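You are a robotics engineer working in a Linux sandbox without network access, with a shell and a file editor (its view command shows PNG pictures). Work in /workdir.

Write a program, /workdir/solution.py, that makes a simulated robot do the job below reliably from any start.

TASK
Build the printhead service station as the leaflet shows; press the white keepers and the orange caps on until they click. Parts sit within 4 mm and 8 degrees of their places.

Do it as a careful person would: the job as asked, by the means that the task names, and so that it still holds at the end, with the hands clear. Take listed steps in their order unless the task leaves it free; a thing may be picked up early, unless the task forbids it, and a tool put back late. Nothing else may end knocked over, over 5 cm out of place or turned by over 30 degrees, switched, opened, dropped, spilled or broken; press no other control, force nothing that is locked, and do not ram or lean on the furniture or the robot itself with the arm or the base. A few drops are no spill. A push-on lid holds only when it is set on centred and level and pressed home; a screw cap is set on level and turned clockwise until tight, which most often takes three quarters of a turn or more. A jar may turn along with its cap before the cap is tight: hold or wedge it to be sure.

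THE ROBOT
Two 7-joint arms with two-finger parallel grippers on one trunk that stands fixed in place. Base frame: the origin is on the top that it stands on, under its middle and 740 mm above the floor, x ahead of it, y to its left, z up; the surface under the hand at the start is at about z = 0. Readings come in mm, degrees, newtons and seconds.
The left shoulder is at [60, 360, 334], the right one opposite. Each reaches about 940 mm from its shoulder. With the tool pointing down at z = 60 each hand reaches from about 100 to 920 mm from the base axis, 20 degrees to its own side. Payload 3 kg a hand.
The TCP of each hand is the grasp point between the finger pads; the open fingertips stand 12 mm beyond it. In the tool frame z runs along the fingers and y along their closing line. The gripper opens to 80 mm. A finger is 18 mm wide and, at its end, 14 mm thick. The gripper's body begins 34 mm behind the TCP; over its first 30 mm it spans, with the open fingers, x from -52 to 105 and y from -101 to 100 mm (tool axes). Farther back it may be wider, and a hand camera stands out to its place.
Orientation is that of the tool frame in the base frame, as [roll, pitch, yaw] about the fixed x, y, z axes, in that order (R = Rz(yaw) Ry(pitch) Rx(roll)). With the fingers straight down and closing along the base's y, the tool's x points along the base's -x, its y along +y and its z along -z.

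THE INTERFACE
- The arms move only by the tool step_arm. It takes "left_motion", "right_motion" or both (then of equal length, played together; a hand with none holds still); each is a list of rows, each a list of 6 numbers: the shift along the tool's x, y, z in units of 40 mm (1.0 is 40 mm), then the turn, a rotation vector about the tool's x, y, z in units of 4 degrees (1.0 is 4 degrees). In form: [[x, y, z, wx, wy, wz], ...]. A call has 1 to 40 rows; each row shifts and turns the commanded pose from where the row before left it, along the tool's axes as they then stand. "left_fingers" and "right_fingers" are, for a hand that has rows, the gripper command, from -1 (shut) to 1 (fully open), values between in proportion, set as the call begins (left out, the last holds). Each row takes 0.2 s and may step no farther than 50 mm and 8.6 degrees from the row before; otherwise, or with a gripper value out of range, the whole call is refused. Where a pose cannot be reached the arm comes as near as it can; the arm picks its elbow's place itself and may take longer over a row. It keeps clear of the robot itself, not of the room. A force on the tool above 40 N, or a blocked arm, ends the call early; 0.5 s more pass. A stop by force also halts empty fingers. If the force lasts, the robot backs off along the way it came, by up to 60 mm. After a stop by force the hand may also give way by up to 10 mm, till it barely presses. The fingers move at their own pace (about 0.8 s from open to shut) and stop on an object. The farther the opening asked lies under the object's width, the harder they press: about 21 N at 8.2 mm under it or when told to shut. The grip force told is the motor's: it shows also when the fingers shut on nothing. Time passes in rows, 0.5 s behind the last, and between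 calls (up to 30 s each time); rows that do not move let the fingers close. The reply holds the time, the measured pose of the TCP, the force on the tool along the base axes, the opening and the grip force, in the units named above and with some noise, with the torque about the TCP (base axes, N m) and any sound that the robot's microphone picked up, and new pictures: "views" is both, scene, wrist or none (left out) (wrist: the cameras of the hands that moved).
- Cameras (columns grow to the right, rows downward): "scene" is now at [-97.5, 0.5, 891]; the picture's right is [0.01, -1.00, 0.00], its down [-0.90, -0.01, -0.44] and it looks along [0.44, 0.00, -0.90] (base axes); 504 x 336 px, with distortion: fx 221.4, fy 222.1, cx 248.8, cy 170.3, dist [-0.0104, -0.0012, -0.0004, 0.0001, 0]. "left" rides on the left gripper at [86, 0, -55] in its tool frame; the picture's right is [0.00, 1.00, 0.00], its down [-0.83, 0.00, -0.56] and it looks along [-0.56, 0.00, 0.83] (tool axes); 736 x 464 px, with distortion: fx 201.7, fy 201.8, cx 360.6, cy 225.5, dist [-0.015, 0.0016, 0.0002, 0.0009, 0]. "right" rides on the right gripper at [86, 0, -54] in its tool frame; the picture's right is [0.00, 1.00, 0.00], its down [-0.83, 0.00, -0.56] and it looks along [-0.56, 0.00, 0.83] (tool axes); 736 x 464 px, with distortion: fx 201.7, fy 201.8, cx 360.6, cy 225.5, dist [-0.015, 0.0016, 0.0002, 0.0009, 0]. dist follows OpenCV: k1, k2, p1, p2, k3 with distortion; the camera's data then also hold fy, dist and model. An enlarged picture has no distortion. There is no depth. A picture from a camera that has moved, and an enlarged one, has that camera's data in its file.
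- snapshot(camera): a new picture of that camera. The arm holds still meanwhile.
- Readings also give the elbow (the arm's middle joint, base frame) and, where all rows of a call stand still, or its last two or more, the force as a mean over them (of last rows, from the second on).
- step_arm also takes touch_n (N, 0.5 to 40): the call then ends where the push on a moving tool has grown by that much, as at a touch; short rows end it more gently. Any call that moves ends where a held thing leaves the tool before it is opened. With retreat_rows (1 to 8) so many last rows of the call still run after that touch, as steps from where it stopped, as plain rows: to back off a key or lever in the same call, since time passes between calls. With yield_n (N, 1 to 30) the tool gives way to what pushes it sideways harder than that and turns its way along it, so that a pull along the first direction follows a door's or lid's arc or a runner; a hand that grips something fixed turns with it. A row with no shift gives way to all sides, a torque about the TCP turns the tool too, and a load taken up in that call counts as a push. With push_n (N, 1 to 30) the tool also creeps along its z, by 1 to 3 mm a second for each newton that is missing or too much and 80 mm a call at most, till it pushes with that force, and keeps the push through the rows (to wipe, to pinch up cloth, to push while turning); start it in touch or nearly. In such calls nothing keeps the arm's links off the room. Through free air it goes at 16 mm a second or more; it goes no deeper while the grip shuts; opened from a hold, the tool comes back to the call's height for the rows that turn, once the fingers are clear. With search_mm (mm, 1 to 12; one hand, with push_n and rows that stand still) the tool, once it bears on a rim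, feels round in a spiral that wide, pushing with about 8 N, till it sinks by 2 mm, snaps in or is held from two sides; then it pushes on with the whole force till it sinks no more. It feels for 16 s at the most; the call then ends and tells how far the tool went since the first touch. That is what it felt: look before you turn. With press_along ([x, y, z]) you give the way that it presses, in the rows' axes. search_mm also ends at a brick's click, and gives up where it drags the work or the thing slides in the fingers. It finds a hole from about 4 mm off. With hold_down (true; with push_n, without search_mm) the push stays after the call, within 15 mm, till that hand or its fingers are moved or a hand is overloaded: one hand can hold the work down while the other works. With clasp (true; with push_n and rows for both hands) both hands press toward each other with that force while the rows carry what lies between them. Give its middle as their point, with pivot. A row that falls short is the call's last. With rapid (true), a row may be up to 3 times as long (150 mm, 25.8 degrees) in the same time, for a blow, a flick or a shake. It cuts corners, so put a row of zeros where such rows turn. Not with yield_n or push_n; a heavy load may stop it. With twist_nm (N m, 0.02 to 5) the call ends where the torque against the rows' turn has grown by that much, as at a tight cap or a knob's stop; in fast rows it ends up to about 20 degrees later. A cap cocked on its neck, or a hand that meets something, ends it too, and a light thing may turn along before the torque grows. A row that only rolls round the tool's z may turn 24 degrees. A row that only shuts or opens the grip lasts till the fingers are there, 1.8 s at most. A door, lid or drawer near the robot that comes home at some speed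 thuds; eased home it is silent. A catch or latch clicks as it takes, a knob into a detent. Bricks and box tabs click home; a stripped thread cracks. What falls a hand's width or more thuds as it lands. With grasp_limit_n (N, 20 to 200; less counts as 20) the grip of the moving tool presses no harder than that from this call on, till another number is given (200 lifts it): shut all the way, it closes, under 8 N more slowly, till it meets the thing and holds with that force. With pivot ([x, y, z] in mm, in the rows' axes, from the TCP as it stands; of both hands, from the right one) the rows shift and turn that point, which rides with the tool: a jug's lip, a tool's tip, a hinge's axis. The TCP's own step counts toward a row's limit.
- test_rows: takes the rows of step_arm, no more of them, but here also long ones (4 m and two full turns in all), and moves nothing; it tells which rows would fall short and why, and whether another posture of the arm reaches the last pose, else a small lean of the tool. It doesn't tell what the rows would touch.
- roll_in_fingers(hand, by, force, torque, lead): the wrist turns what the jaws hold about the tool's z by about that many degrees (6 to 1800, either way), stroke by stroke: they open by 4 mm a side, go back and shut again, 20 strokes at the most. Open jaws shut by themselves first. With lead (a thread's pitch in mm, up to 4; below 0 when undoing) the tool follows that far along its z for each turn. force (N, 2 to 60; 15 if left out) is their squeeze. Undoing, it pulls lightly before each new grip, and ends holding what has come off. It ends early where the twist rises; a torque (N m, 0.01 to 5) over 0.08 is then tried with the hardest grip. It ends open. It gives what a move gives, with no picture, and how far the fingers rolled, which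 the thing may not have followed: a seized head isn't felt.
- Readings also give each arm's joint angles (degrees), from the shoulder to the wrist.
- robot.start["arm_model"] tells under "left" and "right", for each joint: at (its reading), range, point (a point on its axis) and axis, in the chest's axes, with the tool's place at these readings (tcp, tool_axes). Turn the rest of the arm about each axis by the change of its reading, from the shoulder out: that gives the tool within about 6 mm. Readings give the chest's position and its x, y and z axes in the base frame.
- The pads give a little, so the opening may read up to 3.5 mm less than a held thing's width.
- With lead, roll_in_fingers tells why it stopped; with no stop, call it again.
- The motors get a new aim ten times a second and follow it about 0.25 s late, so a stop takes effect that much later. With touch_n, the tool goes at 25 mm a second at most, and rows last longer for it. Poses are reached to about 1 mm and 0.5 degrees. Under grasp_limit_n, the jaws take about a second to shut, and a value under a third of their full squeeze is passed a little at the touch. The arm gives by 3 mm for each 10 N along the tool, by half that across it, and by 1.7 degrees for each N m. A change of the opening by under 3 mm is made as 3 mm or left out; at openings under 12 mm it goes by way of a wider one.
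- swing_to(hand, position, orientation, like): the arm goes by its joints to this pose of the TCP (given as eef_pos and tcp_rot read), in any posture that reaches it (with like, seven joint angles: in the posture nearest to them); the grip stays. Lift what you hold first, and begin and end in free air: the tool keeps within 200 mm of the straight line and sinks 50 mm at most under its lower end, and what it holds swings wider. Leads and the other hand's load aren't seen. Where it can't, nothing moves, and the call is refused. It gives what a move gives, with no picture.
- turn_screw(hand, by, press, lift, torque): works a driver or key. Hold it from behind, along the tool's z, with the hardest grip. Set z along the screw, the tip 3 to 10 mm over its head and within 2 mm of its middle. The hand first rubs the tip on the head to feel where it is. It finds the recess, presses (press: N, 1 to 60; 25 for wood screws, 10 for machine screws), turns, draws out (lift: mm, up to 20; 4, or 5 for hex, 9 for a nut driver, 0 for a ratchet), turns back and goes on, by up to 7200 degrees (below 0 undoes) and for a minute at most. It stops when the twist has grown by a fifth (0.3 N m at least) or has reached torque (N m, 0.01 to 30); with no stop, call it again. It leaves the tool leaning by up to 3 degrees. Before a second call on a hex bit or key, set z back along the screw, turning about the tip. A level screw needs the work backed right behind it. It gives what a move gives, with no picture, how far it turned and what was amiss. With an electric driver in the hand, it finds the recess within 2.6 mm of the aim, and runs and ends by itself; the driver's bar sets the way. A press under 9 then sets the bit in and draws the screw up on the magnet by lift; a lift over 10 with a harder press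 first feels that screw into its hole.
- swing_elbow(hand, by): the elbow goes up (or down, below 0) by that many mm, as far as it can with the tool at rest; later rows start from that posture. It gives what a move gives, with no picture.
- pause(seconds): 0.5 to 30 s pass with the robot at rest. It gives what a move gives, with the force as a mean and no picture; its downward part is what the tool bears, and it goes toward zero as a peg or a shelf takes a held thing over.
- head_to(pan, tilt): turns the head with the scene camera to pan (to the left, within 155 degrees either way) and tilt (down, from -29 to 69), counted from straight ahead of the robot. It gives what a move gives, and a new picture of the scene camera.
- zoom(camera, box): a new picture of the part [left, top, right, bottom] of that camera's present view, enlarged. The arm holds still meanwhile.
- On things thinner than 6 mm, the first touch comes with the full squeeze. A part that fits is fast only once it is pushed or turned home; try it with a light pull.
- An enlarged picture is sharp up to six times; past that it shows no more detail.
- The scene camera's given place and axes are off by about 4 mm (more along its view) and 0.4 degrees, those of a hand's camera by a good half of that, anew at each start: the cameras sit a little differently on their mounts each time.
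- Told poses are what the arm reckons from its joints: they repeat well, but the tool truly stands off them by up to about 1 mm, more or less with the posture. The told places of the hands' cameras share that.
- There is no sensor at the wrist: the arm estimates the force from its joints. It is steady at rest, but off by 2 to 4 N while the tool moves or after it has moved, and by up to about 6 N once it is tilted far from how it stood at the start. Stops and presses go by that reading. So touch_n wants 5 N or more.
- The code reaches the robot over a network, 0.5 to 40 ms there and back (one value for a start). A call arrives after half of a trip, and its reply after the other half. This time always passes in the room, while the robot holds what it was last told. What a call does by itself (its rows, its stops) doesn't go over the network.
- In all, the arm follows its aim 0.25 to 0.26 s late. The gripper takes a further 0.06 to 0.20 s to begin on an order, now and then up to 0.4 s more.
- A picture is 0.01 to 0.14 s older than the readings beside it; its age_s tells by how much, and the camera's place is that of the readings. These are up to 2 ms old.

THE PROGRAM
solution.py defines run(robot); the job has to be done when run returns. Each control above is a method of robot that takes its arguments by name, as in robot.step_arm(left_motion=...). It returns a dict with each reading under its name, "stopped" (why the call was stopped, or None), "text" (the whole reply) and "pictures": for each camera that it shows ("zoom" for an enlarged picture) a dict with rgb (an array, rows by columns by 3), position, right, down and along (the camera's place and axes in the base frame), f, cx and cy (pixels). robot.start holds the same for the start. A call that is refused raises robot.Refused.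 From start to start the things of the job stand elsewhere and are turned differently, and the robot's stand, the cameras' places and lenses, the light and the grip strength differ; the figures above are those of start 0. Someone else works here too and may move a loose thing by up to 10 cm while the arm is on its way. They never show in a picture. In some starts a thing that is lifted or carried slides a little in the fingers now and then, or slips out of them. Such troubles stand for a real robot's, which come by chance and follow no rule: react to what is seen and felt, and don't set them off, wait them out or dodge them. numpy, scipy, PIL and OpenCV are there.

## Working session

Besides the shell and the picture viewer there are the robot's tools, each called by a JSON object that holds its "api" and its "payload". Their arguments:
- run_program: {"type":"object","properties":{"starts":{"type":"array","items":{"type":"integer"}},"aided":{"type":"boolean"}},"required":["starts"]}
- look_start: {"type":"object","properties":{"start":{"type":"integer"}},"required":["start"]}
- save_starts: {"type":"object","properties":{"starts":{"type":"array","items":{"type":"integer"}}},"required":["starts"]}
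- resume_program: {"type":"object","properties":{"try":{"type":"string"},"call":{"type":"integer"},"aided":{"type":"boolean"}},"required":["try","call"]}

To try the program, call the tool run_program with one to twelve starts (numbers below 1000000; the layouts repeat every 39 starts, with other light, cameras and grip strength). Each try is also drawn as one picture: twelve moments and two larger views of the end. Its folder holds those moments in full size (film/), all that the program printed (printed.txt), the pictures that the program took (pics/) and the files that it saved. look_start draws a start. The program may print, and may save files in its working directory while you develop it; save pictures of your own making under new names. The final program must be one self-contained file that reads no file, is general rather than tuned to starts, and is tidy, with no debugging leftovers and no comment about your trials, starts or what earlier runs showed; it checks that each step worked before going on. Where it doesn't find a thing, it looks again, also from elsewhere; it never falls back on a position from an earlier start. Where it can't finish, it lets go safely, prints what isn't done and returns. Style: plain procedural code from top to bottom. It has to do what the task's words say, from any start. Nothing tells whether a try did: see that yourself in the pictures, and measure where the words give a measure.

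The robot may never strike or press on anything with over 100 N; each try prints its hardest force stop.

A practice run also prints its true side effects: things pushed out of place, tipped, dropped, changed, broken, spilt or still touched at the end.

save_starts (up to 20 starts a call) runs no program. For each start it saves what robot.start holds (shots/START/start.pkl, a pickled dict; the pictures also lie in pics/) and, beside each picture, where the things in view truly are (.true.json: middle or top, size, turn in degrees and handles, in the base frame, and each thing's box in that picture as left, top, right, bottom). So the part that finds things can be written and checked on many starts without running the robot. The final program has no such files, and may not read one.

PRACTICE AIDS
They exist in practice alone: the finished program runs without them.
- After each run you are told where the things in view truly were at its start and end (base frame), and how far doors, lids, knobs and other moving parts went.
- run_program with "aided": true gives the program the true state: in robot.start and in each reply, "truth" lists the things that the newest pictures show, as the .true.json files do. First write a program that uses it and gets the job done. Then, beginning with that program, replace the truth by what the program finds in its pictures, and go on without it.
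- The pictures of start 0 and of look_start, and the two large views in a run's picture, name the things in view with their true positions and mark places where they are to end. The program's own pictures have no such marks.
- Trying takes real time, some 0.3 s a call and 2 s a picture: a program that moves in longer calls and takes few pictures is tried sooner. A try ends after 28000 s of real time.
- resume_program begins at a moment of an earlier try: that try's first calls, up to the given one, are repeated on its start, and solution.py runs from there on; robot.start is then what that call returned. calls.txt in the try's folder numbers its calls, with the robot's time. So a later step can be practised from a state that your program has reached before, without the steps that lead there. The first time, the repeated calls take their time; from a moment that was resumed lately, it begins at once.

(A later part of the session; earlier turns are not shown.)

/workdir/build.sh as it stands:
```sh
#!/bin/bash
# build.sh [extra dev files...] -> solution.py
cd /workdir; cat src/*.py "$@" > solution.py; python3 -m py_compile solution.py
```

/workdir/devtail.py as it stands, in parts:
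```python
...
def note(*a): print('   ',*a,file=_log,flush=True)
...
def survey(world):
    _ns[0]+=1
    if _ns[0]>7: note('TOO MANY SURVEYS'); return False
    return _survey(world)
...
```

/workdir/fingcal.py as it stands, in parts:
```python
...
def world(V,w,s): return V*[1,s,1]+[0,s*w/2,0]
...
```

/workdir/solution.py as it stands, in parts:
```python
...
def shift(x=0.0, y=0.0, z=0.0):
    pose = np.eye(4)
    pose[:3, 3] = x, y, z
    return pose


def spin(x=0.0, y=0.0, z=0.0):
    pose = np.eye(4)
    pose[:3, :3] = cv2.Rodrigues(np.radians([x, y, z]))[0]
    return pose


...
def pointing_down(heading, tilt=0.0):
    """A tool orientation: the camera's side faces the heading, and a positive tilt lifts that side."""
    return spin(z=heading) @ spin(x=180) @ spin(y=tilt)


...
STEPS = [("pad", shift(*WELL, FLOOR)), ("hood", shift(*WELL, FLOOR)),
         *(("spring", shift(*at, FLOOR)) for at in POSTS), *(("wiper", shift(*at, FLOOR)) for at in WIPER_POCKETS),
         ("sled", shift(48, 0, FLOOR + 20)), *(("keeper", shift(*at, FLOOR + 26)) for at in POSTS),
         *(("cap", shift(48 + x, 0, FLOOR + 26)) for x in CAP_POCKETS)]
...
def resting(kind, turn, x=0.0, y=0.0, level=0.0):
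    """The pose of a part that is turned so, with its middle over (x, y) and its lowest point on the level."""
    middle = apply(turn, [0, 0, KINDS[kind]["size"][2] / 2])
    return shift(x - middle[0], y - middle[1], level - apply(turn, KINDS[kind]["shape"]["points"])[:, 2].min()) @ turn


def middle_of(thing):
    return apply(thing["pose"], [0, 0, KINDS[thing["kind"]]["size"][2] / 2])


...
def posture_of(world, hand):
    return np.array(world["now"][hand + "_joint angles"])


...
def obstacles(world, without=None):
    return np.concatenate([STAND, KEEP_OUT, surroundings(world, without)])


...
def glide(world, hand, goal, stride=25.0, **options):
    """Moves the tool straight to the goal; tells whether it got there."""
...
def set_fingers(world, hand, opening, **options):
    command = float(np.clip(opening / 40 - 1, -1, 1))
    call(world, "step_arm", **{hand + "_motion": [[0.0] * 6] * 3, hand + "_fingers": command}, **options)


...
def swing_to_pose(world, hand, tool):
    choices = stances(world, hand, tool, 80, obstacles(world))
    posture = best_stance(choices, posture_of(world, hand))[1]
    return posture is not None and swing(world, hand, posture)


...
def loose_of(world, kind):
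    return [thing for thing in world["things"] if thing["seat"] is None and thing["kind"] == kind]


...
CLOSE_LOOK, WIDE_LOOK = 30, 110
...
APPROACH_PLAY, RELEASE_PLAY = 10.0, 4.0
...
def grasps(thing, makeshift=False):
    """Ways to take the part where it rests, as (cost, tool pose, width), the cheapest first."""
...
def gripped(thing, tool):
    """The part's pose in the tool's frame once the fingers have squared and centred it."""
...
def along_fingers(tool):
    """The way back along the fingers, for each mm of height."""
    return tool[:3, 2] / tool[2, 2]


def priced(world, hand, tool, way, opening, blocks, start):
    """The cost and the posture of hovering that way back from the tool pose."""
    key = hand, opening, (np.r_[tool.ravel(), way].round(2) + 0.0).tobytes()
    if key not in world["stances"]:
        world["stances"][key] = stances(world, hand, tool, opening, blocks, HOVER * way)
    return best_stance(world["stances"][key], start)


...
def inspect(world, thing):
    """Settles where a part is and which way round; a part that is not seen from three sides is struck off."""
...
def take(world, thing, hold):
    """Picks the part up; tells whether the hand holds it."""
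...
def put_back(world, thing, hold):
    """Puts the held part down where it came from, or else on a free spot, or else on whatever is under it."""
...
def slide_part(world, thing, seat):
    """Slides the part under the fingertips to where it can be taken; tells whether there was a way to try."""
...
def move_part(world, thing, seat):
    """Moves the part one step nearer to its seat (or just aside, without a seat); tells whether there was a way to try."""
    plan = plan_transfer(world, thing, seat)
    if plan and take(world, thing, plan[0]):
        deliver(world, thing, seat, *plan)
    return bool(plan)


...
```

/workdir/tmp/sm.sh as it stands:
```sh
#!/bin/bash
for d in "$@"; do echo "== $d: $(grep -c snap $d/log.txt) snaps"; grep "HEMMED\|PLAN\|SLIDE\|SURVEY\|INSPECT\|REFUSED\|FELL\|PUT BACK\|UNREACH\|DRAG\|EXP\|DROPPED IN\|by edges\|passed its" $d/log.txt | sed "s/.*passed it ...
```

View /workdir/tmp/allp.png

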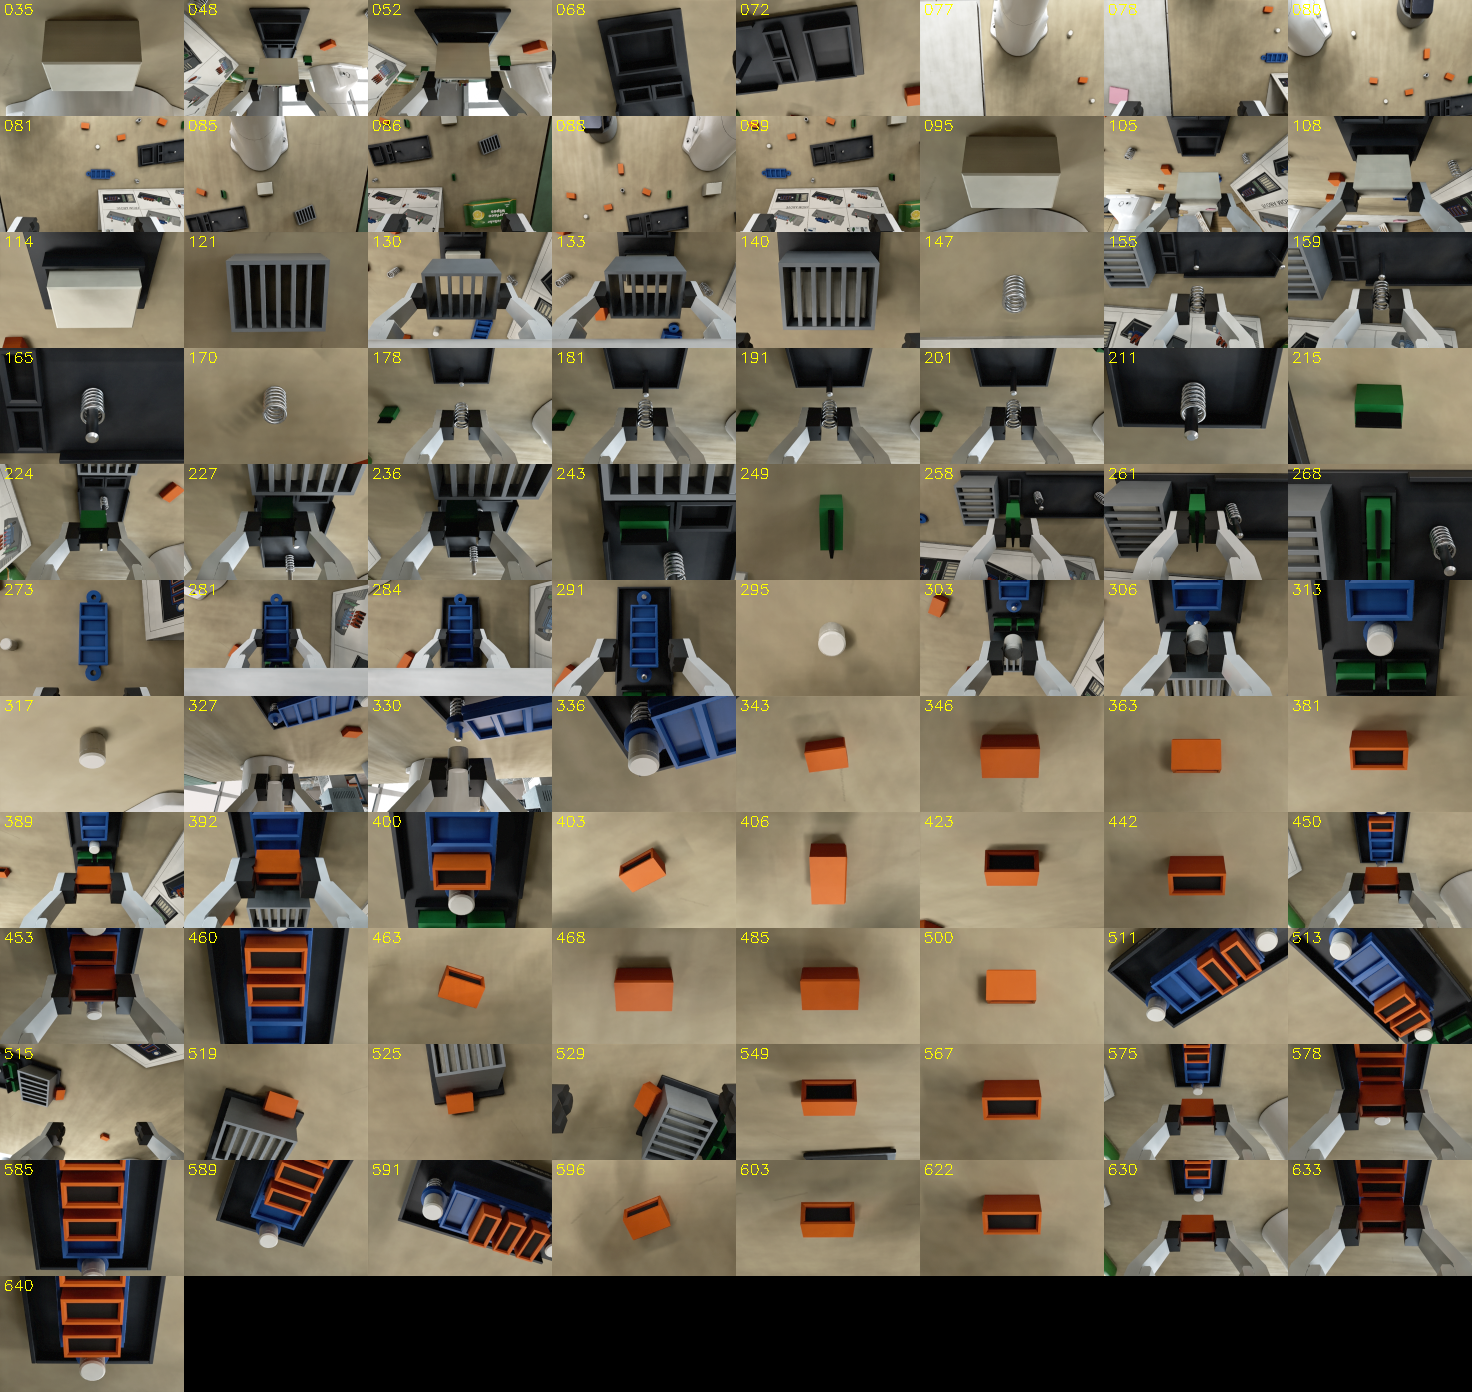

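```bash
cd /workdir; cat > tmp/walltest.py <<'E'

# ===== development only: leave parts at the wall and fetch them back
import os
_S=int(os.getcwd().split('start')[-1]) if 'start' in os.getcwd() else -1
_follow=follow_leaflet
if _S==36: del STEPS[2:]; 
if _S==36:
    _sl=steps_left
def _wall(world):
    rng=np.random.default_rng(_S); survey(world); world['stale']=False
    for kind in ('cap','keeper','spring','cap','wiper','cap'):
        th=max(loose_of(world,kind),key=lambda t:middle_of(t)[0]+rng.normal(0,50))
        if th['doubt']: inspect(world,th)
        world['stances']={}; blocks=obstacles(world,th); pick=None
        for c,tool,width in grasps(th):
            if -33<np.degrees(np.arcsin(tool[2,0]))<-20:
                hold=dict(hand='right',width=width,grip=gripped(th,tool),tool=tool,way=along_fingers(tool))
                cost,hold['posture']=priced(world,'right',tool,hold['way'],width+APPROACH_PLAY,blocks,posture_of(world,'right'))
                if hold['posture'] is not None: pick=hold; break
        if not pick or not take(world,th,pick): note('EXP no pick',kind); continue
        y=rng.uniform(-500,-410); x=world['room'][2][0,3]-50-rng.uniform(12,24)
        T=shift(x,y,42)@pointing_down(180,-36)
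        if swing_to_pose(world,'right',shift(-90,0,70)@T) and glide(world,'right',T,10,touch_n=8):
            set_fingers(world,'right',pick['width']+12); glide(world,'right',shift(-90,0,70)@T)
        else: put_back(world,th,pick); continue
        th.update(pose=resting(kind,spin(),x-60,y),doubt=WIDE_LOOK,failed=[]); world['held']=None; world['mishaps'].append(kind); note('EXP wall',kind,round(x),round(y))
        n=len([k for k,_ in STEPS if k==kind]); world['dead ends']=0
        for i in range(8):
            L=loose_of(world,kind); far=[t for t in L if middle_of(t)[0]>570 or t['doubt']==WIDE_LOOK]
            if len(L)<n: note('SURVEY'); survey(world); continue
            if not far: note('EXP back',kind); break
            t=far[0]
            if t['doubt']: note('INSPECT',kind,t['doubt']); inspect(world,t)
            elif not (move_part(world,t,None) or slide_part(world,t,None)): note('EXP stuck',kind,middle_of(t),t['pose'][2,:3]); return
def follow_leaflet(world):
    if _S>150: return _wall(world)
    if _S==36:
        global work_on
        w0=work_on
        def work_on(world,kind,seat):
            if kind=='spring': world['dead ends']=99; return
            w0(world,kind,seat)
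    _follow(world)
E
sed -i '/^if _S==36: del/,/_sl=steps_left/d' tmp/walltest.py; ./build.sh devtail.py tmp/walltest.py; tail -45 solution.py | head -10
nohup nice -n 19 python3 tmp/plan2.py 0:1 1:2 2:3 3:4 4:5 5:6 6:7 7:8 8:9 9:10 10:11 11:12 12:13 13:14 14:15 15:16 16:17 17:18 18:19 19:20 20:21 21:22 22:23 23:24 24:25 25:26 26:27 27:28 28:29 31:30 32:31 32:32 33:33 35:34 37:35 > tmp/syn1.txt 2>&1 &
```

```text
    return _survey(world)
def in_reach(world, hand, goal):
    t=world["robot"].test_rows(**{hand + "_motion": rows_between(world["aim"][hand], goal, 25)[:40]})["text"]
    if "fall short" in t: note('UNREACHABLE',t[:200])
    return "fall short" not in t

# ===== development only: leave parts at the wall and fetch them back
import os
_S=int(os.getcwd().split('start')[-1]) if 'start' in os.getcwd() else -1
_follow=follow_leaflet
```

{"api": "run_program", "payload": {"starts": [32,36,189,191], "aided": true}}

```text
start 32: the program ran to its end; ended at 1095 s after 567 calls; force stops 0; side effects: none; picture: runs/048_start32/film.png
truly, at the start (base frame, mm): station chassis middle [146.0, 98.0, 21.0], turned -92.0 degrees; waste ink pad middle [369.0, 162.0, 14.0], turned 176.0 degrees; spittoon hood middle [387.0, 266.0, 17.0], turned 166.0 degrees; nozzle wiper middle [437.0, -73.0, 16.0], turned 160.0 degrees; nozzle wiper middle [146.0, 262.0, 16.0], turned -69.0 degrees; sled spring middle [341.0, -121.0, 10.0], turned -89.0 degrees; sled spring middle [405.0, -193.0, 10.0], turned -23.0 degrees; cap sled middle [380.0, 30.0, 6.0], turned -63.0 degrees; post keeper middle [271.0, -259.0, 7.0], turned 96.0 degrees; post keeper middle [383.0, -116.0, 7.0], turned -127.0 degrees; nozzle cap middle [272.0, -104.0, 7.0], turned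 3.0 degrees; nozzle cap middle [231.0, -341.0, 7.0], turned -148.0 degrees; nozzle cap middle [335.0, -76.0, 7.0], turned 101.0 degrees; nozzle cap middle [362.0, -171.0, 7.0], turned -179.0 degrees; leaflet middle [612.0, -39.0, 133.0], turned -90.0 degrees; pack of surface wipes middle [601.0, 395.0, 27.0], turned -83.0 degrees
truly, at the end (base frame, mm): station chassis middle [159.0, 114.0, 21.0], turned -101.0 degrees; waste ink pad middle [175.0, 199.0, 20.0], turned 79.0 degrees; spittoon hood middle [175.0, 199.0, 23.0], turned -101.0 degrees; nozzle wiper middle [150.0, 153.0, 22.0], turned -101.0 degrees; nozzle wiper middle [181.0, 147.0, 22.0], turned 79.0 degrees; sled spring middle [139.0, 20.0, 16.0], turned 10.0 degrees; cap sled middle [150.0, 67.0, 32.0], turned 79.0 degrees; post keeper middle [159.0, 114.0, 39.0], turned 152.0 degrees; post keeper middle [140.0, 20.0, 39.0], turned -138.0 degrees; nozzle cap middle [155.0, 95.0, 41.0], turned 79.0 degrees; nozzle cap middle [151.0, 76.0, 41.0], turned -101.0 degrees; nozzle cap middle [144.0, 39.0, 41.0], turned 79.0 degrees; nozzle cap middle [148.0, 58.0, 41.0], turned 79.0 degrees; pack of surface wipes middle [601.0, 395.0, 27.0], turned -83.0 degrees; mug middle [601.0, 785.0, 48.0], turned -125.0 degrees

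start 36: the program ran to its end; ended at 315 s after 127 calls; force stops 0; side effects: none; picture: runs/048_start36/film.png
truly, at the start (base frame, mm): station chassis middle [169.0, -183.0, 21.0], turned -84.0 degrees; waste ink pad middle [383.0, 226.0, 14.0], turned -157.0 degrees; cap sled middle [284.0, -241.0, 6.0], turned -91.0 degrees; nozzle cap middle [530.0, -335.0, 7.0], turned 126.0 degrees; leaflet middle [560.0, -75.0, 133.0], turned -90.0 degrees; pack of surface wipes middle [551.0, 345.0, 27.0], turned -83.0 degrees
truly, at the end (base frame, mm): station chassis middle [190.0, -147.0, 21.0], turned -84.0 degrees; waste ink pad middle [181.0, -61.0, 20.0], turned -84.0 degrees; spittoon hood middle [180.0, -62.0, 23.0], turned -84.0 degrees; cap sled middle [284.0, -241.0, 6.0], turned -91.0 degrees; post keeper middle [396.0, -397.0, 7.0], turned -147.0 degrees; nozzle cap middle [337.0, -223.0, 7.0], turned -3.0 degrees; nozzle cap middle [530.0, -335.0, 7.0], turned 126.0 degrees; pack of surface wipes middle [551.0, 345.0, 27.0], turned -83.0 degrees; mug middle [551.0, 735.0, 48.0], turned -125.0 degrees
Not done: these parts are not in place: spring, spring, wiper, wiper, sled, keeper, keeper, cap, cap, cap, cap

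start 189: the program ran to its end; ended at 311 s after 132 calls; force stops 0; side effects: none; picture: runs/048_start189/film.png
truly, at the start (base frame, mm): station chassis middle [355.0, -99.0, 21.0], turned -92.0 degrees; waste ink pad middle [87.0, 191.0, 14.0], turned -110.0 degrees; spittoon hood middle [170.0, -166.0, 17.0], turned 105.0 degrees; nozzle wiper middle [127.0, -39.0, 16.0], turned -3.0 degrees; nozzle wiper middle [199.0, -12.0, 16.0], turned 6.0 degrees; sled spring middle [431.0, 122.0, 10.0], turned -95.0 degrees; sled spring middle [206.0, 84.0, 10.0], turned -120.0 degrees; cap sled middle [352.0, -383.0, 6.0], turned -15.0 degrees; post keeper middle [237.0, -104.0, 7.0], turned -93.0 degrees; post keeper middle [261.0, -326.0, 7.0], turned 33.0 degrees; nozzle cap middle [476.0, -96.0, 7.0], turned -159.0 degrees; nozzle cap middle [372.0, -294.0, 7.0], turned -9.0 degrees; nozzle cap middle [458.0, -307.0, 7.0], turned 100.0 degrees; nozzle cap middle [259.0, -247.0, 7.0], turned -25.0 degrees; leaflet middle [611.0, -58.0, 133.0], turned -90.0 degrees
truly, at the end (base frame, mm): station chassis middle [355.0, -99.0, 21.0], turned -92.0 degrees; waste ink pad middle [87.0, 191.0, 14.0], turned -110.0 degrees; spittoon hood middle [170.0, -166.0, 17.0], turned 105.0 degrees; nozzle wiper middle [127.0, -39.0, 16.0], turned -3.0 degrees; nozzle wiper middle [199.0, -12.0, 16.0], turned 6.0 degrees; sled spring middle [431.0, 122.0, 10.0], turned -95.0 degrees; sled spring middle [206.0, 84.0, 10.0], turned -120.0 degrees; cap sled middle [352.0, -383.0, 6.0], turned -15.0 degrees; post keeper middle [237.0, -104.0, 7.0], turned -93.0 degrees; post keeper middle [717.0, -478.0, 7.0], turned -27.0 degrees; nozzle cap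 middle [323.0, 122.0, 7.0], turned -150.0 degrees; nozzle cap middle [372.0, -294.0, 7.0], turned -9.0 degrees; nozzle cap middle [458.0, -307.0, 7.0], turned 100.0 degrees; nozzle cap middle [259.0, -247.0, 7.0], turned -25.0 degrees; mug middle [601.0, 685.0, 48.0], turned -125.0 degrees; pack of surface wipes middle [601.0, 295.0, 27.0], turned -83.0 degrees
Not done: these parts are not in place: pad, hood, spring, spring, wiper, wiper, sled, keeper, keeper, cap, cap, cap, cap

start 191: the program ran to its end; ended at 323 s after 135 calls; force stops 0; side effects: none; picture: runs/048_start191/film.png
truly, at the start (base frame, mm): station chassis middle [250.0, -31.0, 21.0], turned -89.0 degrees; waste ink pad middle [437.0, 63.0, 14.0], turned 77.0 degrees; spittoon hood middle [90.0, 177.0, 17.0], turned -5.0 degrees; nozzle wiper middle [139.0, -5.0, 16.0], turned -168.0 degrees; nozzle wiper middle [347.0, -224.0, 16.0], turned -107.0 degrees; sled spring middle [454.0, -148.0, 10.0], turned -27.0 degrees; sled spring middle [268.0, 158.0, 10.0], turned -84.0 degrees; cap sled middle [473.0, -376.0, 6.0], turned -85.0 degrees; post keeper middle [433.0, -75.0, 7.0], turned -97.0 degrees; post keeper middle [415.0, -128.0, 7.0], turned -81.0 degrees; nozzle cap middle [338.0, -90.0, 7.0], turned -156.0 degrees; nozzle cap middle [250.0, -232.0, 7.0], turned -65.0 degrees; nozzle cap middle [376.0, -313.0, 7.0], turned 167.0 degrees; nozzle cap middle [171.0, -263.0, 7.0], turned -126.0 degrees; leaflet middle [610.0, -125.0, 133.0], turned -90.0 degrees; pack of surface wipes middle [601.0, 295.0, 27.0], turned -83.0 degrees
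truly, at the end (base frame, mm): station chassis middle [250.0, -31.0, 21.0], turned -89.0 degrees; waste ink pad middle [437.0, 63.0, 14.0], turned 77.0 degrees; spittoon hood middle [90.0, 177.0, 17.0], turned -5.0 degrees; nozzle wiper middle [139.0, -5.0, 16.0], turned -168.0 degrees; nozzle wiper middle [347.0, -224.0, 16.0], turned -107.0 degrees; sled spring middle [454.0, -148.0, 10.0], turned -27.0 degrees; sled spring middle [268.0, 158.0, 10.0], turned -84.0 degrees; cap sled middle [473.0, -376.0, 6.0], turned -85.0 degrees; post keeper middle [711.0, -469.0, 7.0], turned 171.0 degrees; post keeper middle [415.0, -128.0, 7.0], turned -81.0 degrees; nozzle cap middle [338.0, -90.0, 7.0], turned -156.0 degrees; nozzle cap middle [250.0, -232.0, 7.0], turned -65.0 degrees; nozzle cap middle [360.0, 2.0, 9.0], turned 91.0 degrees; nozzle cap middle [171.0, -263.0, 7.0], turned -126.0 degrees; mug middle [601.0, 685.0, 48.0], turned -125.0 degrees; pack of surface wipes middle [601.0, 295.0, 27.0], turned -83.0 degrees
Not done: these parts are not in place: pad, hood, spring, spring, wiper, wiper, sled, keeper, keeper, cap, cap, cap, cap
```

```bash
cd /workdir; cat tmp/syn1.txt; tmp/sm.sh runs/048_start*; for s in 189 191; do echo == $s; sed -n '/EXP wall/,$p' runs/048_start$s/log.txt | grep -v "swing\|view" | cut -c1-170 | head -50; done
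```

```text
0:1 14 262 x 502.0 z 137.0 253.0 n 2.0 HEM sled[115. -16.]:[l -32/-32 c13 23]
1:2 13 183 x 462.0 z 124.0 167.0 n 1.9 
2:3 13 152 x 398.0 z 132.0 189.0 n 1.9 
3:4 14 194 x 470.0 z 128.0 206.0 n 2.1 HEM sled[ 146. -198.]:[l -16/-16 c26 24]
4:5 13 104 x 457.0 z 130.0 183.0 n 1.9 
5:6 13 128 x 526.0 z 135.0 187.0 n 2.2 
6:7 13 122 x 455.0 z 130.0 330.0 n 1.9 
7:8 14 175 x 479.0 z 133.0 218.0 n 2.0 HEM cap[ 141. -260.]:[l 52/-32 c23 22] cap:[r -8/-8 c26 3X][l 42/-32 c17 12][l 0/0 c59 22]
8:9 13 108 x 444.0 z 125.0 146.0 n 1.9 
9:10 13 117 x 524.0 z 145.0 268.0 n 2.3 cap:[l -32/42 c16 23][l -32/42 c19 X4][l 0/0 c26 22]
10:11 14 182 x 458.0 z 121.0 149.0 n 1.8 DRAG
11:12 13 101 x 475.0 z 132.0 263.0 n 1.9 
12:13 13 125 x 475.0 z 133.0 180.0 n 2.0 
13:14 13 123 x 462.0 z 135.0 201.0 n 2.0 
14:15 13 128 x 485.0 z 132.0 182.0 n 2.2 
== runs/048_start189: 0 snaps
EXP wall cap 709 -487;Icap 110;Icap 30;cap R 1 28;EXP back cap;EXP wall keeper 704 -478;Ikeeper 110;SURVEY;keeper None;SLIDE keeper None;EXP stuck keeper [ 717.75 -477;
== runs/048_start191: 0 snaps
EXP wall cap 697 -447;Icap 110;Icap 30;cap R 0 28;Icap 110;Icap 30;cap R 1 28;cap R 0 28;EXP back cap;EXP wall keeper 698 -488;Ikeeper 110;Ikeeper 30;keeper R 0 14;Ikeeper 110;Ikeeper 30;keeper R 0 14;keeper None;SLIDE keeper None;EXP stuck keeper [ 710.98 -468;
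== runs/048_start32: 6 snaps
SURVEY;DRAG {cost: np.float6447.19042;SURVEY;HEMMED wiper [146.49 261.69  1;wiper R 0 24;pad R -1 36;Ipad 110;Ipad 30;pad R 1 36;pad L 0 36;pad R -1 36;hood R -1 49;FELL;Ihood 110;Ihood 30;hood R -1 49;Ihood 110;Ihood 30;hood R -1 65;FELL;Ihood 110;Ihood 30;hood R -1 49;spring R -1 12;spring R -1 12;wiper R -1 24;wiper R -1 12;sled R -1 36;keeper R -1 14;keeper R -1 14;Icap 30;cap L 0 28;cap R -1 28;Icap 30;cap L 0 28;cap R -1 28;Icap 30;cap R 0 28;cap R -1 28;Icap 30;cap R 0 28;cap R -1 28;
== runs/048_start36: 0 snaps
SURVEY;DRAG {cost: np.float6436.78174;SURVEY;HEMMED cap [ 166.82 -378.34   ;HEMMED cap [ 167.92 -379.07   ;cap R 1 32;pad R -1 36;hood R -1 49;FELL;Ihood 110;Ihood 30;hood R -1 49;
== 189
    EXP wall cap 709 -487
    INSPECT cap 110
  275  114.1 step_ r {'right_fingers': 1.0} [608.4, -487.7, 126.5] F [0.4, -1.0, -0.5] w 79.8 
      seen cap [ 704.55 -487.54    9.  ] [ 0. -0. -1.] 1.29 0.85 | [(1.16, 0.7), (0.86, 0.64), (0.84, 0.62)]
    INSPECT cap 30
      seen cap [ 704.78 -487.3     9.  ] [-0.  0. -1.] 1.51 0.8 | [(1.51, 0.8), (0.75, 0.51), (0.68, 0.48), (0.66, 0.54)]
    PLAN cap ('right', 1, 28)
  308  132.3 step_ r {'right_fingers': -0.050000000000000044} [655.2, -487.5, 83.7] F [0.4, 1.2, -2.5] w 37.7 
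      seen cap [ 703.87 -487.48    9.  ] [ 0. -0. -1.] 1.26 0.71 | [(1.24, 0.69), (0.55, 0.48), (0.53, 0.36), (0.34, 0.29), (0.21, 0.35)]
  318  135.7 step_ r  [670.5, -487.8, 58.9] F [0.0, 1.6, -1.9] w 37.7 
  320  138.2 step_ r {'touch_n': 7} [695.1, -487.5, 18.5] F [0.5, 0.5, -0.4] w 37.7 
  322  139.7 step_ r {'right_fingers': -1.0, 'grasp_limit_n': 200} [694.9, -487.3, 19.3] F [0.6, 0.8, 0.8] w 26.2 
    took [-0.71  0.16  0.35 -0.09 -0.2  -0.16] 28.0 26.2
  324  141.4 step_ r  [654.1, -487.5, 84.5] F [0.0, -0.1, -1.9] w 26.2 
  355  156.6 step_ r  [362.1, 144.5, 64.5] F [1.6, 1.2, -1.5] w 26.2 
  359  159.3 step_ r {'touch_n': 6} [331.0, 127.0, 25.6] F [1.7, 0.8, -0.1] w 26.2 
  362  161.4 step_ r {'touch_n': 6} [327.7, 124.4, 20.9] F [1.0, 0.6, 1.9] w 26.2  stopped in row 6 (right hand): the force on the tool changed by as much as was asked; t
  364  162.7 step_ r {'right_fingers': -0.050000000000000044} [327.7, 124.4, 20.9] F [1.1, 0.7, 1.3] w 38.4 
  366  164.4 step_ r  [378.6, 154.0, 85.6] F [1.9, 1.3, -2.0] w 38.4 
    EXP back cap
  379  173.8 step_ r {'right_fingers': -0.4} [292.9, -325.9, 85.2] F [1.4, -0.5, 0.4] w 24.4 
      seen keeper [ 261.34 -326.07    7.  ] [0. 0. 1.] 1.58 0.76 | [(1.58, 0.76), (1.08, 0.43), (1.04, 0.4), (0.84, 0.67)]
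  386  176.2 step_ r  [282.2, -326.3, 60.4] F [0.6, 1.6, -1.5] w 24.4 
  388  178.5 step_ r {'touch_n': 7} [264.2, -326.0, 20.4] F [1.4, 0.1, -0.4] w 24.4 
  390  180.0 step_ r {'right_fingers': -1.0, 'grasp_limit_n': 200} [264.2, -326.0, 20.3] F [1.5, 0.1, -0.5] w 13.1 
    took [ 0.42  0.07 -0.32 -0.   -0.1  -0.2 ] 14.0 13.1
  393  181.5 step_ r  [292.8, -325.5, 85.3] F [0.0, -0.9, -2.6] w 13.1 
  415  193.4 step_ r {'touch_n': 8} [703.4, -478.4, 42.0] F [-1.4, 1.1, -0.9] w 13.1 
  416  194.7 step_ r {'right_fingers': -0.35} [703.4, -478.4, 42.0] F [-1.2, 1.1, -0.8] w 26.2 
  419  196.2 step_ r  [612.8, -478.2, 112.3] F [1.6, 1.0, -2.2] w 26.2 
    EXP wall keeper 704 -478
    INSPECT keeper 110
  430  205.3 step_ r {'right_fingers': 1.0} [603.8, -478.8, 124.9] F [-1.5, 0.3, -1.6] w 79.8 
      seen keeper [ 716.9  -477.71    7.  ] [ 0.  0. -1.] 0.8 0.8 | [(0.76, 0.68), (0.64, 0.75), (0.56, 0.69)]
      seen keeper [ 717.38 -477.79    7.  ] [-0.  0. -1.] 0.97 0.81 | [(0.84, 0.66), (0.68, 0.73), (0.64, 0.77)]
      seen keeper [ 418.17 -524.04    7.  ] [ 1.  0. -0.] -0.28 0.07 | [(-0.33, 0.02), (-0.41, 0.06), (-0.42, 0.02)]
      seen keeper [ 369.05 -591.26    7.  ] [1. 0. 0.] 0.29 0.04 | [(0.26, 0.08), (0.21, 0.08), (0.17, 0.04)]
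    SURVEY
      seen station [355.21 -98.83  21.  ] [ 0. -0.  1.] 1.59 0.77 | [(1.59, 0.77), (1.28, 0.5)]
      seen station [615.46 286.68  21.  ] [-0. -0.  1.] 0.89 0.48 | [(0.87, 0.38)]
      seen station [  -6.76 -160.56   21.  ] [-0. -0.  1.] 0.4 0.14 | [(0.37, 0.1)]
      seen station [ 226.97 -592.3    21.  ] [-0.  0.  1.] 0.81 0.04 | [(0.8, 0.03)]
      seen station [524.2  521.96  21.  ] [ 0. -0.  1.] 0.98 0.33 | [(0.97, 0.3)]
      seen station [ 525.21 -773.34   21.  ] [ 0. -0.  1.] 0.59 0.35 | [(0.48, 0.29)]
      seen pad [ 87.94 190.69  14.  ] [-0. -0.  1.] 1.69 0.8 | [(1.69, 0.8), (1.15, 0.5), (1.14, 0.49), (0.87, 0.65), (0.87, 0.65)]
      seen pad [ 163.01 -167.97   14.  ] [0. 0. 1.] 0.76 0.79 | [(0.55, 0.47), (0.54, 0.47), (0.42, 0.51), (0.4, 0.57)]
      seen pad [ 190.38 -166.99   26.  ] [ 0. -1.  0.] 0.7 0.75 | [(0.69, 0.75)]
      seen pad [   8.07 -245.55   26.  ] [ 0. -1. -0.] 0.37 0.06 | [(0.36, 0.1), (0.31, 0.21), (0.25, 0.19)]
      seen pad [ 152.18 -394.58   26.  ] [-0.  1.  0.] 0.34 0.34 | [(0.26, 0.24), (0.24, 0.21), (0.21, 0.21), (0.02, 0.25)]
      seen pad [   6.54 -109.18   18.  ] [-1.  0. -0.] 0.49 0.05 | [(0.49, 0.05), (0.45, 0.06), (0.45, 0.06), (0.36, 0.07)]
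== 191
    EXP wall cap 697 -447
    INSPECT cap 110
  242  102.0 step_ r {'right_fingers': 1.0} [602.0, -466.9, 126.8] F [0.5, 0.5, 0.7] w 80.0 
      seen cap [ 706.76 -447.43    6.5 ] [1. 0. 0.] 1.24 0.77 | [(1.2, 0.69), (0.92, 0.79), (0.82, 0.57)]
    INSPECT cap 30
      seen cap [ 706.27 -446.74    6.5 ] [ 1.  0. -0.] 1.37 0.69 | [(1.37, 0.69), (1.18, 0.66), (1.0, 0.54), (0.18, 0.44)]
    PLAN cap ('right', 0, 28)
  264  115.3 step_ r {'right_fingers': -0.050000000000000044} [612.6, -445.9, 83.9] F [1.6, -1.6, 2.6] w 38.0 
      seen cap [ 706.53 -447.05    6.5 ] [ 1. -0.  0.] 1.39 0.7 | [(1.39, 0.7), (1.15, 0.6), (1.02, 0.57), (0.57, 0.42)]
  269  117.5 step_ r  [644.9, -446.6, 58.8] F [1.2, -1.4, 2.9] w 38.0 
  273  120.6 step_ r {'touch_n': 7} [695.7, -447.1, 19.5] F [2.0, -0.9, 3.9] w 38.0 
  275  122.2 step_ r {'right_fingers': -1.0, 'grasp_limit_n': 200} [695.7, -447.0, 19.5] F [2.0, -0.9, 3.9] w 0.0 
    took [-0.25 -0.04  0.32  0.06  0.1  -0.13] 28.0 0.0
  277  123.7 step_ r {'right_fingers': -0.050000000000000044} [695.7, -447.0, 19.5] F [2.0, -0.8, 3.9] w 38.0 
  279  125.9 step_ r  [612.7, -445.7, 84.4] F [2.9, -3.2, 1.8] w 38.0 
    INSPECT cap 110
  288  130.8 step_ r {'right_fingers': 1.0} [594.4, -512.1, 96.6] F [1.1, -1.2, 1.4] w 80.0 
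      seen cap [ 670.51 -528.56    6.5 ] [ 1.  0. -0.] 1.24 0.82 | [(1.23, 0.8), (1.03, 0.69), (0.44, 0.5)]
    INSPECT cap 30
      seen cap [ 670.13 -528.31    6.5 ] [1. 0. 0.] 1.36 0.7 | [(1.36, 0.7), (1.35, 0.78), (0.94, 0.51), (0.15, 0.42)]
    PLAN cap ('right', 1, 28)
  328  152.2 step_ r {'right_fingers': -0.050000000000000044} [597.4, -482.7, 83.7] F [1.1, -0.8, 3.4] w 38.4 
      seen cap [ 671.15 -528.8     6.5 ] [-1.  0.  0.] 1.31 0.74 | [(1.23, 0.61), (1.23, 0.6), (0.96, 0.51), (0.11, 0.4)]
    PLAN cap ('right', 0, 28)
  340  158.3 step_ r {'right_fingers': -0.050000000000000044} [611.8, -492.7, 81.6] F [1.1, -1.1, 1.8] w 38.4 
      seen cap [ 670.87 -528.84    6.5 ] [-1. -0. -0.] 1.49 0.78 | [(1.49, 0.78), (1.21, 0.69), (0.85, 0.46), (0.15, 0.41)]
  344  160.4 step_ r  [631.1, -504.7, 56.6] F [1.9, -0.9, 2.2] w 38.4 
  347  163.2 step_ r {'touch_n': 7} [661.6, -522.7, 16.9] F [1.3, -1.4, 2.6] w 38.4 
  350  164.7 step_ r {'right_fingers': -1.0, 'grasp_limit_n': 200} [661.6, -522.7, 16.8] F [1.3, -0.9, 2.6] w 26.2 
    took [-0.2   0.59  0.16 -0.05 -0.09  0.05] 28.0 26.2
  354  166.4 step_ r  [611.9, -492.9, 81.5] F [0.7, -1.0, 1.9] w 26.2 
  463  207.6 step_ r  [360.0, 35.2, 69.1] F [-1.3, -0.5, 1.1] w 26.2 
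  467  210.2 step_ r {'touch_n': 6} [360.2, 10.8, 29.5] F [-0.3, 0.7, 1.3] w 26.2 
  470  211.7 step_ r {'touch_n': 6} [360.0, 6.6, 24.0] F [0.1, 0.1, 1.9] w 26.2 
  471  213.1 step_ r {'right_fingers': -0.050000000000000044} [360.0, 6.7, 24.0] F [0.2, 0.1, 2.0] w 38.2 
  473  214.8 step_ r  [360.3, 47.4, 89.1] F [-0.2, -0.7, 0.3] w 38.2 
    EXP back cap
  477  218.0 step_ r {'right_fingers': -0.4} [432.1, -44.7, 85.4] F [0.2, 0.4, 1.5] w 24.4 
      seen keeper [433.2 -75.7   7. ] [-0.  0.  1.] 1.74 0.79 | [(1.74, 0.79), (1.15, 0.46), (1.12, 0.72), (0.95, 0.56)]
      seen keeper [ 456.35 -154.6     7.  ] [ 0. -0.  1.] 0.43 0.59 | [(0.36, 0.53), (-0.75, 0.6), (-2.86, 0.61)]
      seen keeper [ 415.36 -128.87    7.  ] [ 0. -0.  1.] 1.55 0.82 | [(1.05, 0.76), (0.95, 0.44), (0.49, 0.41)]
  488  222.2 step_ r  [433.3, -55.9, 60.1] F [0.8, -1.0, 2.1] w 24.4 
  491  224.6 step_ r {'touch_n': 7} [432.9, -73.7, 20.0] F [0.7, 0.1, 0.9] w 24.4 
  492  225.9 step_ r {'right_fingers': -1.0, 'grasp_limit_n': 200} [432.9, -73.5, 20.0] F [0.6, 0.7, 1.4] w 13.0 
    took [-0.3  -0.25 -0.62 -0.    0.27  0.18] 14.0 13.0
  495  227.5 step_ r  [433.4, -44.4, 85.1] F [-0.1, 0.7, 0.4] w 13.0 
  547  252.3 step_ r {'touch_n': 8} [697.3, -488.3, 41.2] F [1.8, -1.1, 1.6] w 13.0 
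  550  253.7 step_ r {'right_fingers': -0.35} [697.3, -488.3, 41.2] F [1.9, -1.0, 1.6] w 26.0 
  551  255.2 step_ r  [607.2, -488.8, 111.8] F [2.5, -1.0, 2.3] w 26.0 
    EXP wall keeper 698 -488
```

```bash
cd /workdir; sed -n '/PLAN pad/,/PLAN hood/p' runs/048_start36/log.txt | grep -v "swing" | cut -c1-200 | head -70
```

```text
    PLAN pad ('right', -1, 36)
  464  173.6 step_ r {'right_fingers': 0.1499999999999999} [386.2, 213.9, 94.3] F [0.5, -0.4, -1.9] w 45.8 
    view 24
      seen pad [382.73 225.77  14.  ] [0. 0. 1.] 1.69 0.83 | [(1.69, 0.83), (0.93, 0.45), (0.92, 0.44), (0.74, 0.37), (0.73, 0.34)]
  469  175.8 step_ r  [385.1, 220.5, 69.4] F [0.1, -0.5, -1.2] w 45.8 
  471  178.1 step_ r {'touch_n': 7} [383.0, 224.9, 28.9] F [0.2, 1.4, 0.9] w 45.8 
  474  180.5 step_ r {'right_fingers': -1.0, 'grasp_limit_n': 20} [382.9, 225.0, 29.1] F [0.2, 1.1, 1.1] w 28.0 
    took [-0.16  0.   -0.54 -0.05 -0.13 -0.03] 36.0 28.0
  476  182.1 step_ r  [386.5, 216.4, 94.7] F [0.3, 0.3, -0.2] w 28.0 
    view 25
    grip [ 0.02 -0.   -0.01 -0.04 -0.17  0.04] 0.55 [-2.09  0.    5.12 -0.04  3.41  0.05] 0.57
    station [ 0.24 -0.65 -0.   -0.01  0.   -0.13] 0.71
  489  188.3 step_ r  [181.7, -61.3, 55.9] F [0.9, 0.8, -0.5] w 28.0 
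    view 26
    grip [-0.23 -0.01  0.15 -0.06  0.    0.02] 0.54 [-0.34  0.01  4.04 -0.06  6.47  0.07] 0.52
    station [ 0.05 -0.48  0.05 -0.01  0.    0.08] 0.71
  494  189.4 step_ r  [181.8, -61.3, 56.1] F [0.9, 0.8, -0.4] w 28.0 
  497  192.0 step_ r {'touch_n': 7} [181.8, -61.7, 35.3] F [-1.1, 2.4, 1.9] w 28.3  stopped in row 10 (right hand): the force on the tool changed by as much as was asked; the commanded pose now lies o
    down [ 0.06  0.28  0.29 -0.01 -0.04 -0.1 ]
  500  193.4 step_ r {'right_fingers': 0.0} [181.8, -61.7, 35.3] F [-1.3, 2.6, 0.8] w 40.2 
  501  195.1 step_ r  [181.9, -61.9, 100.6] F [-0.9, 0.8, -0.6] w 40.2 
    view 27
    seated [-0.03  0.88  0.29 -0.15  0.13 -0.05] 0.86
    PLAN hood ('right', -1, 49)
```

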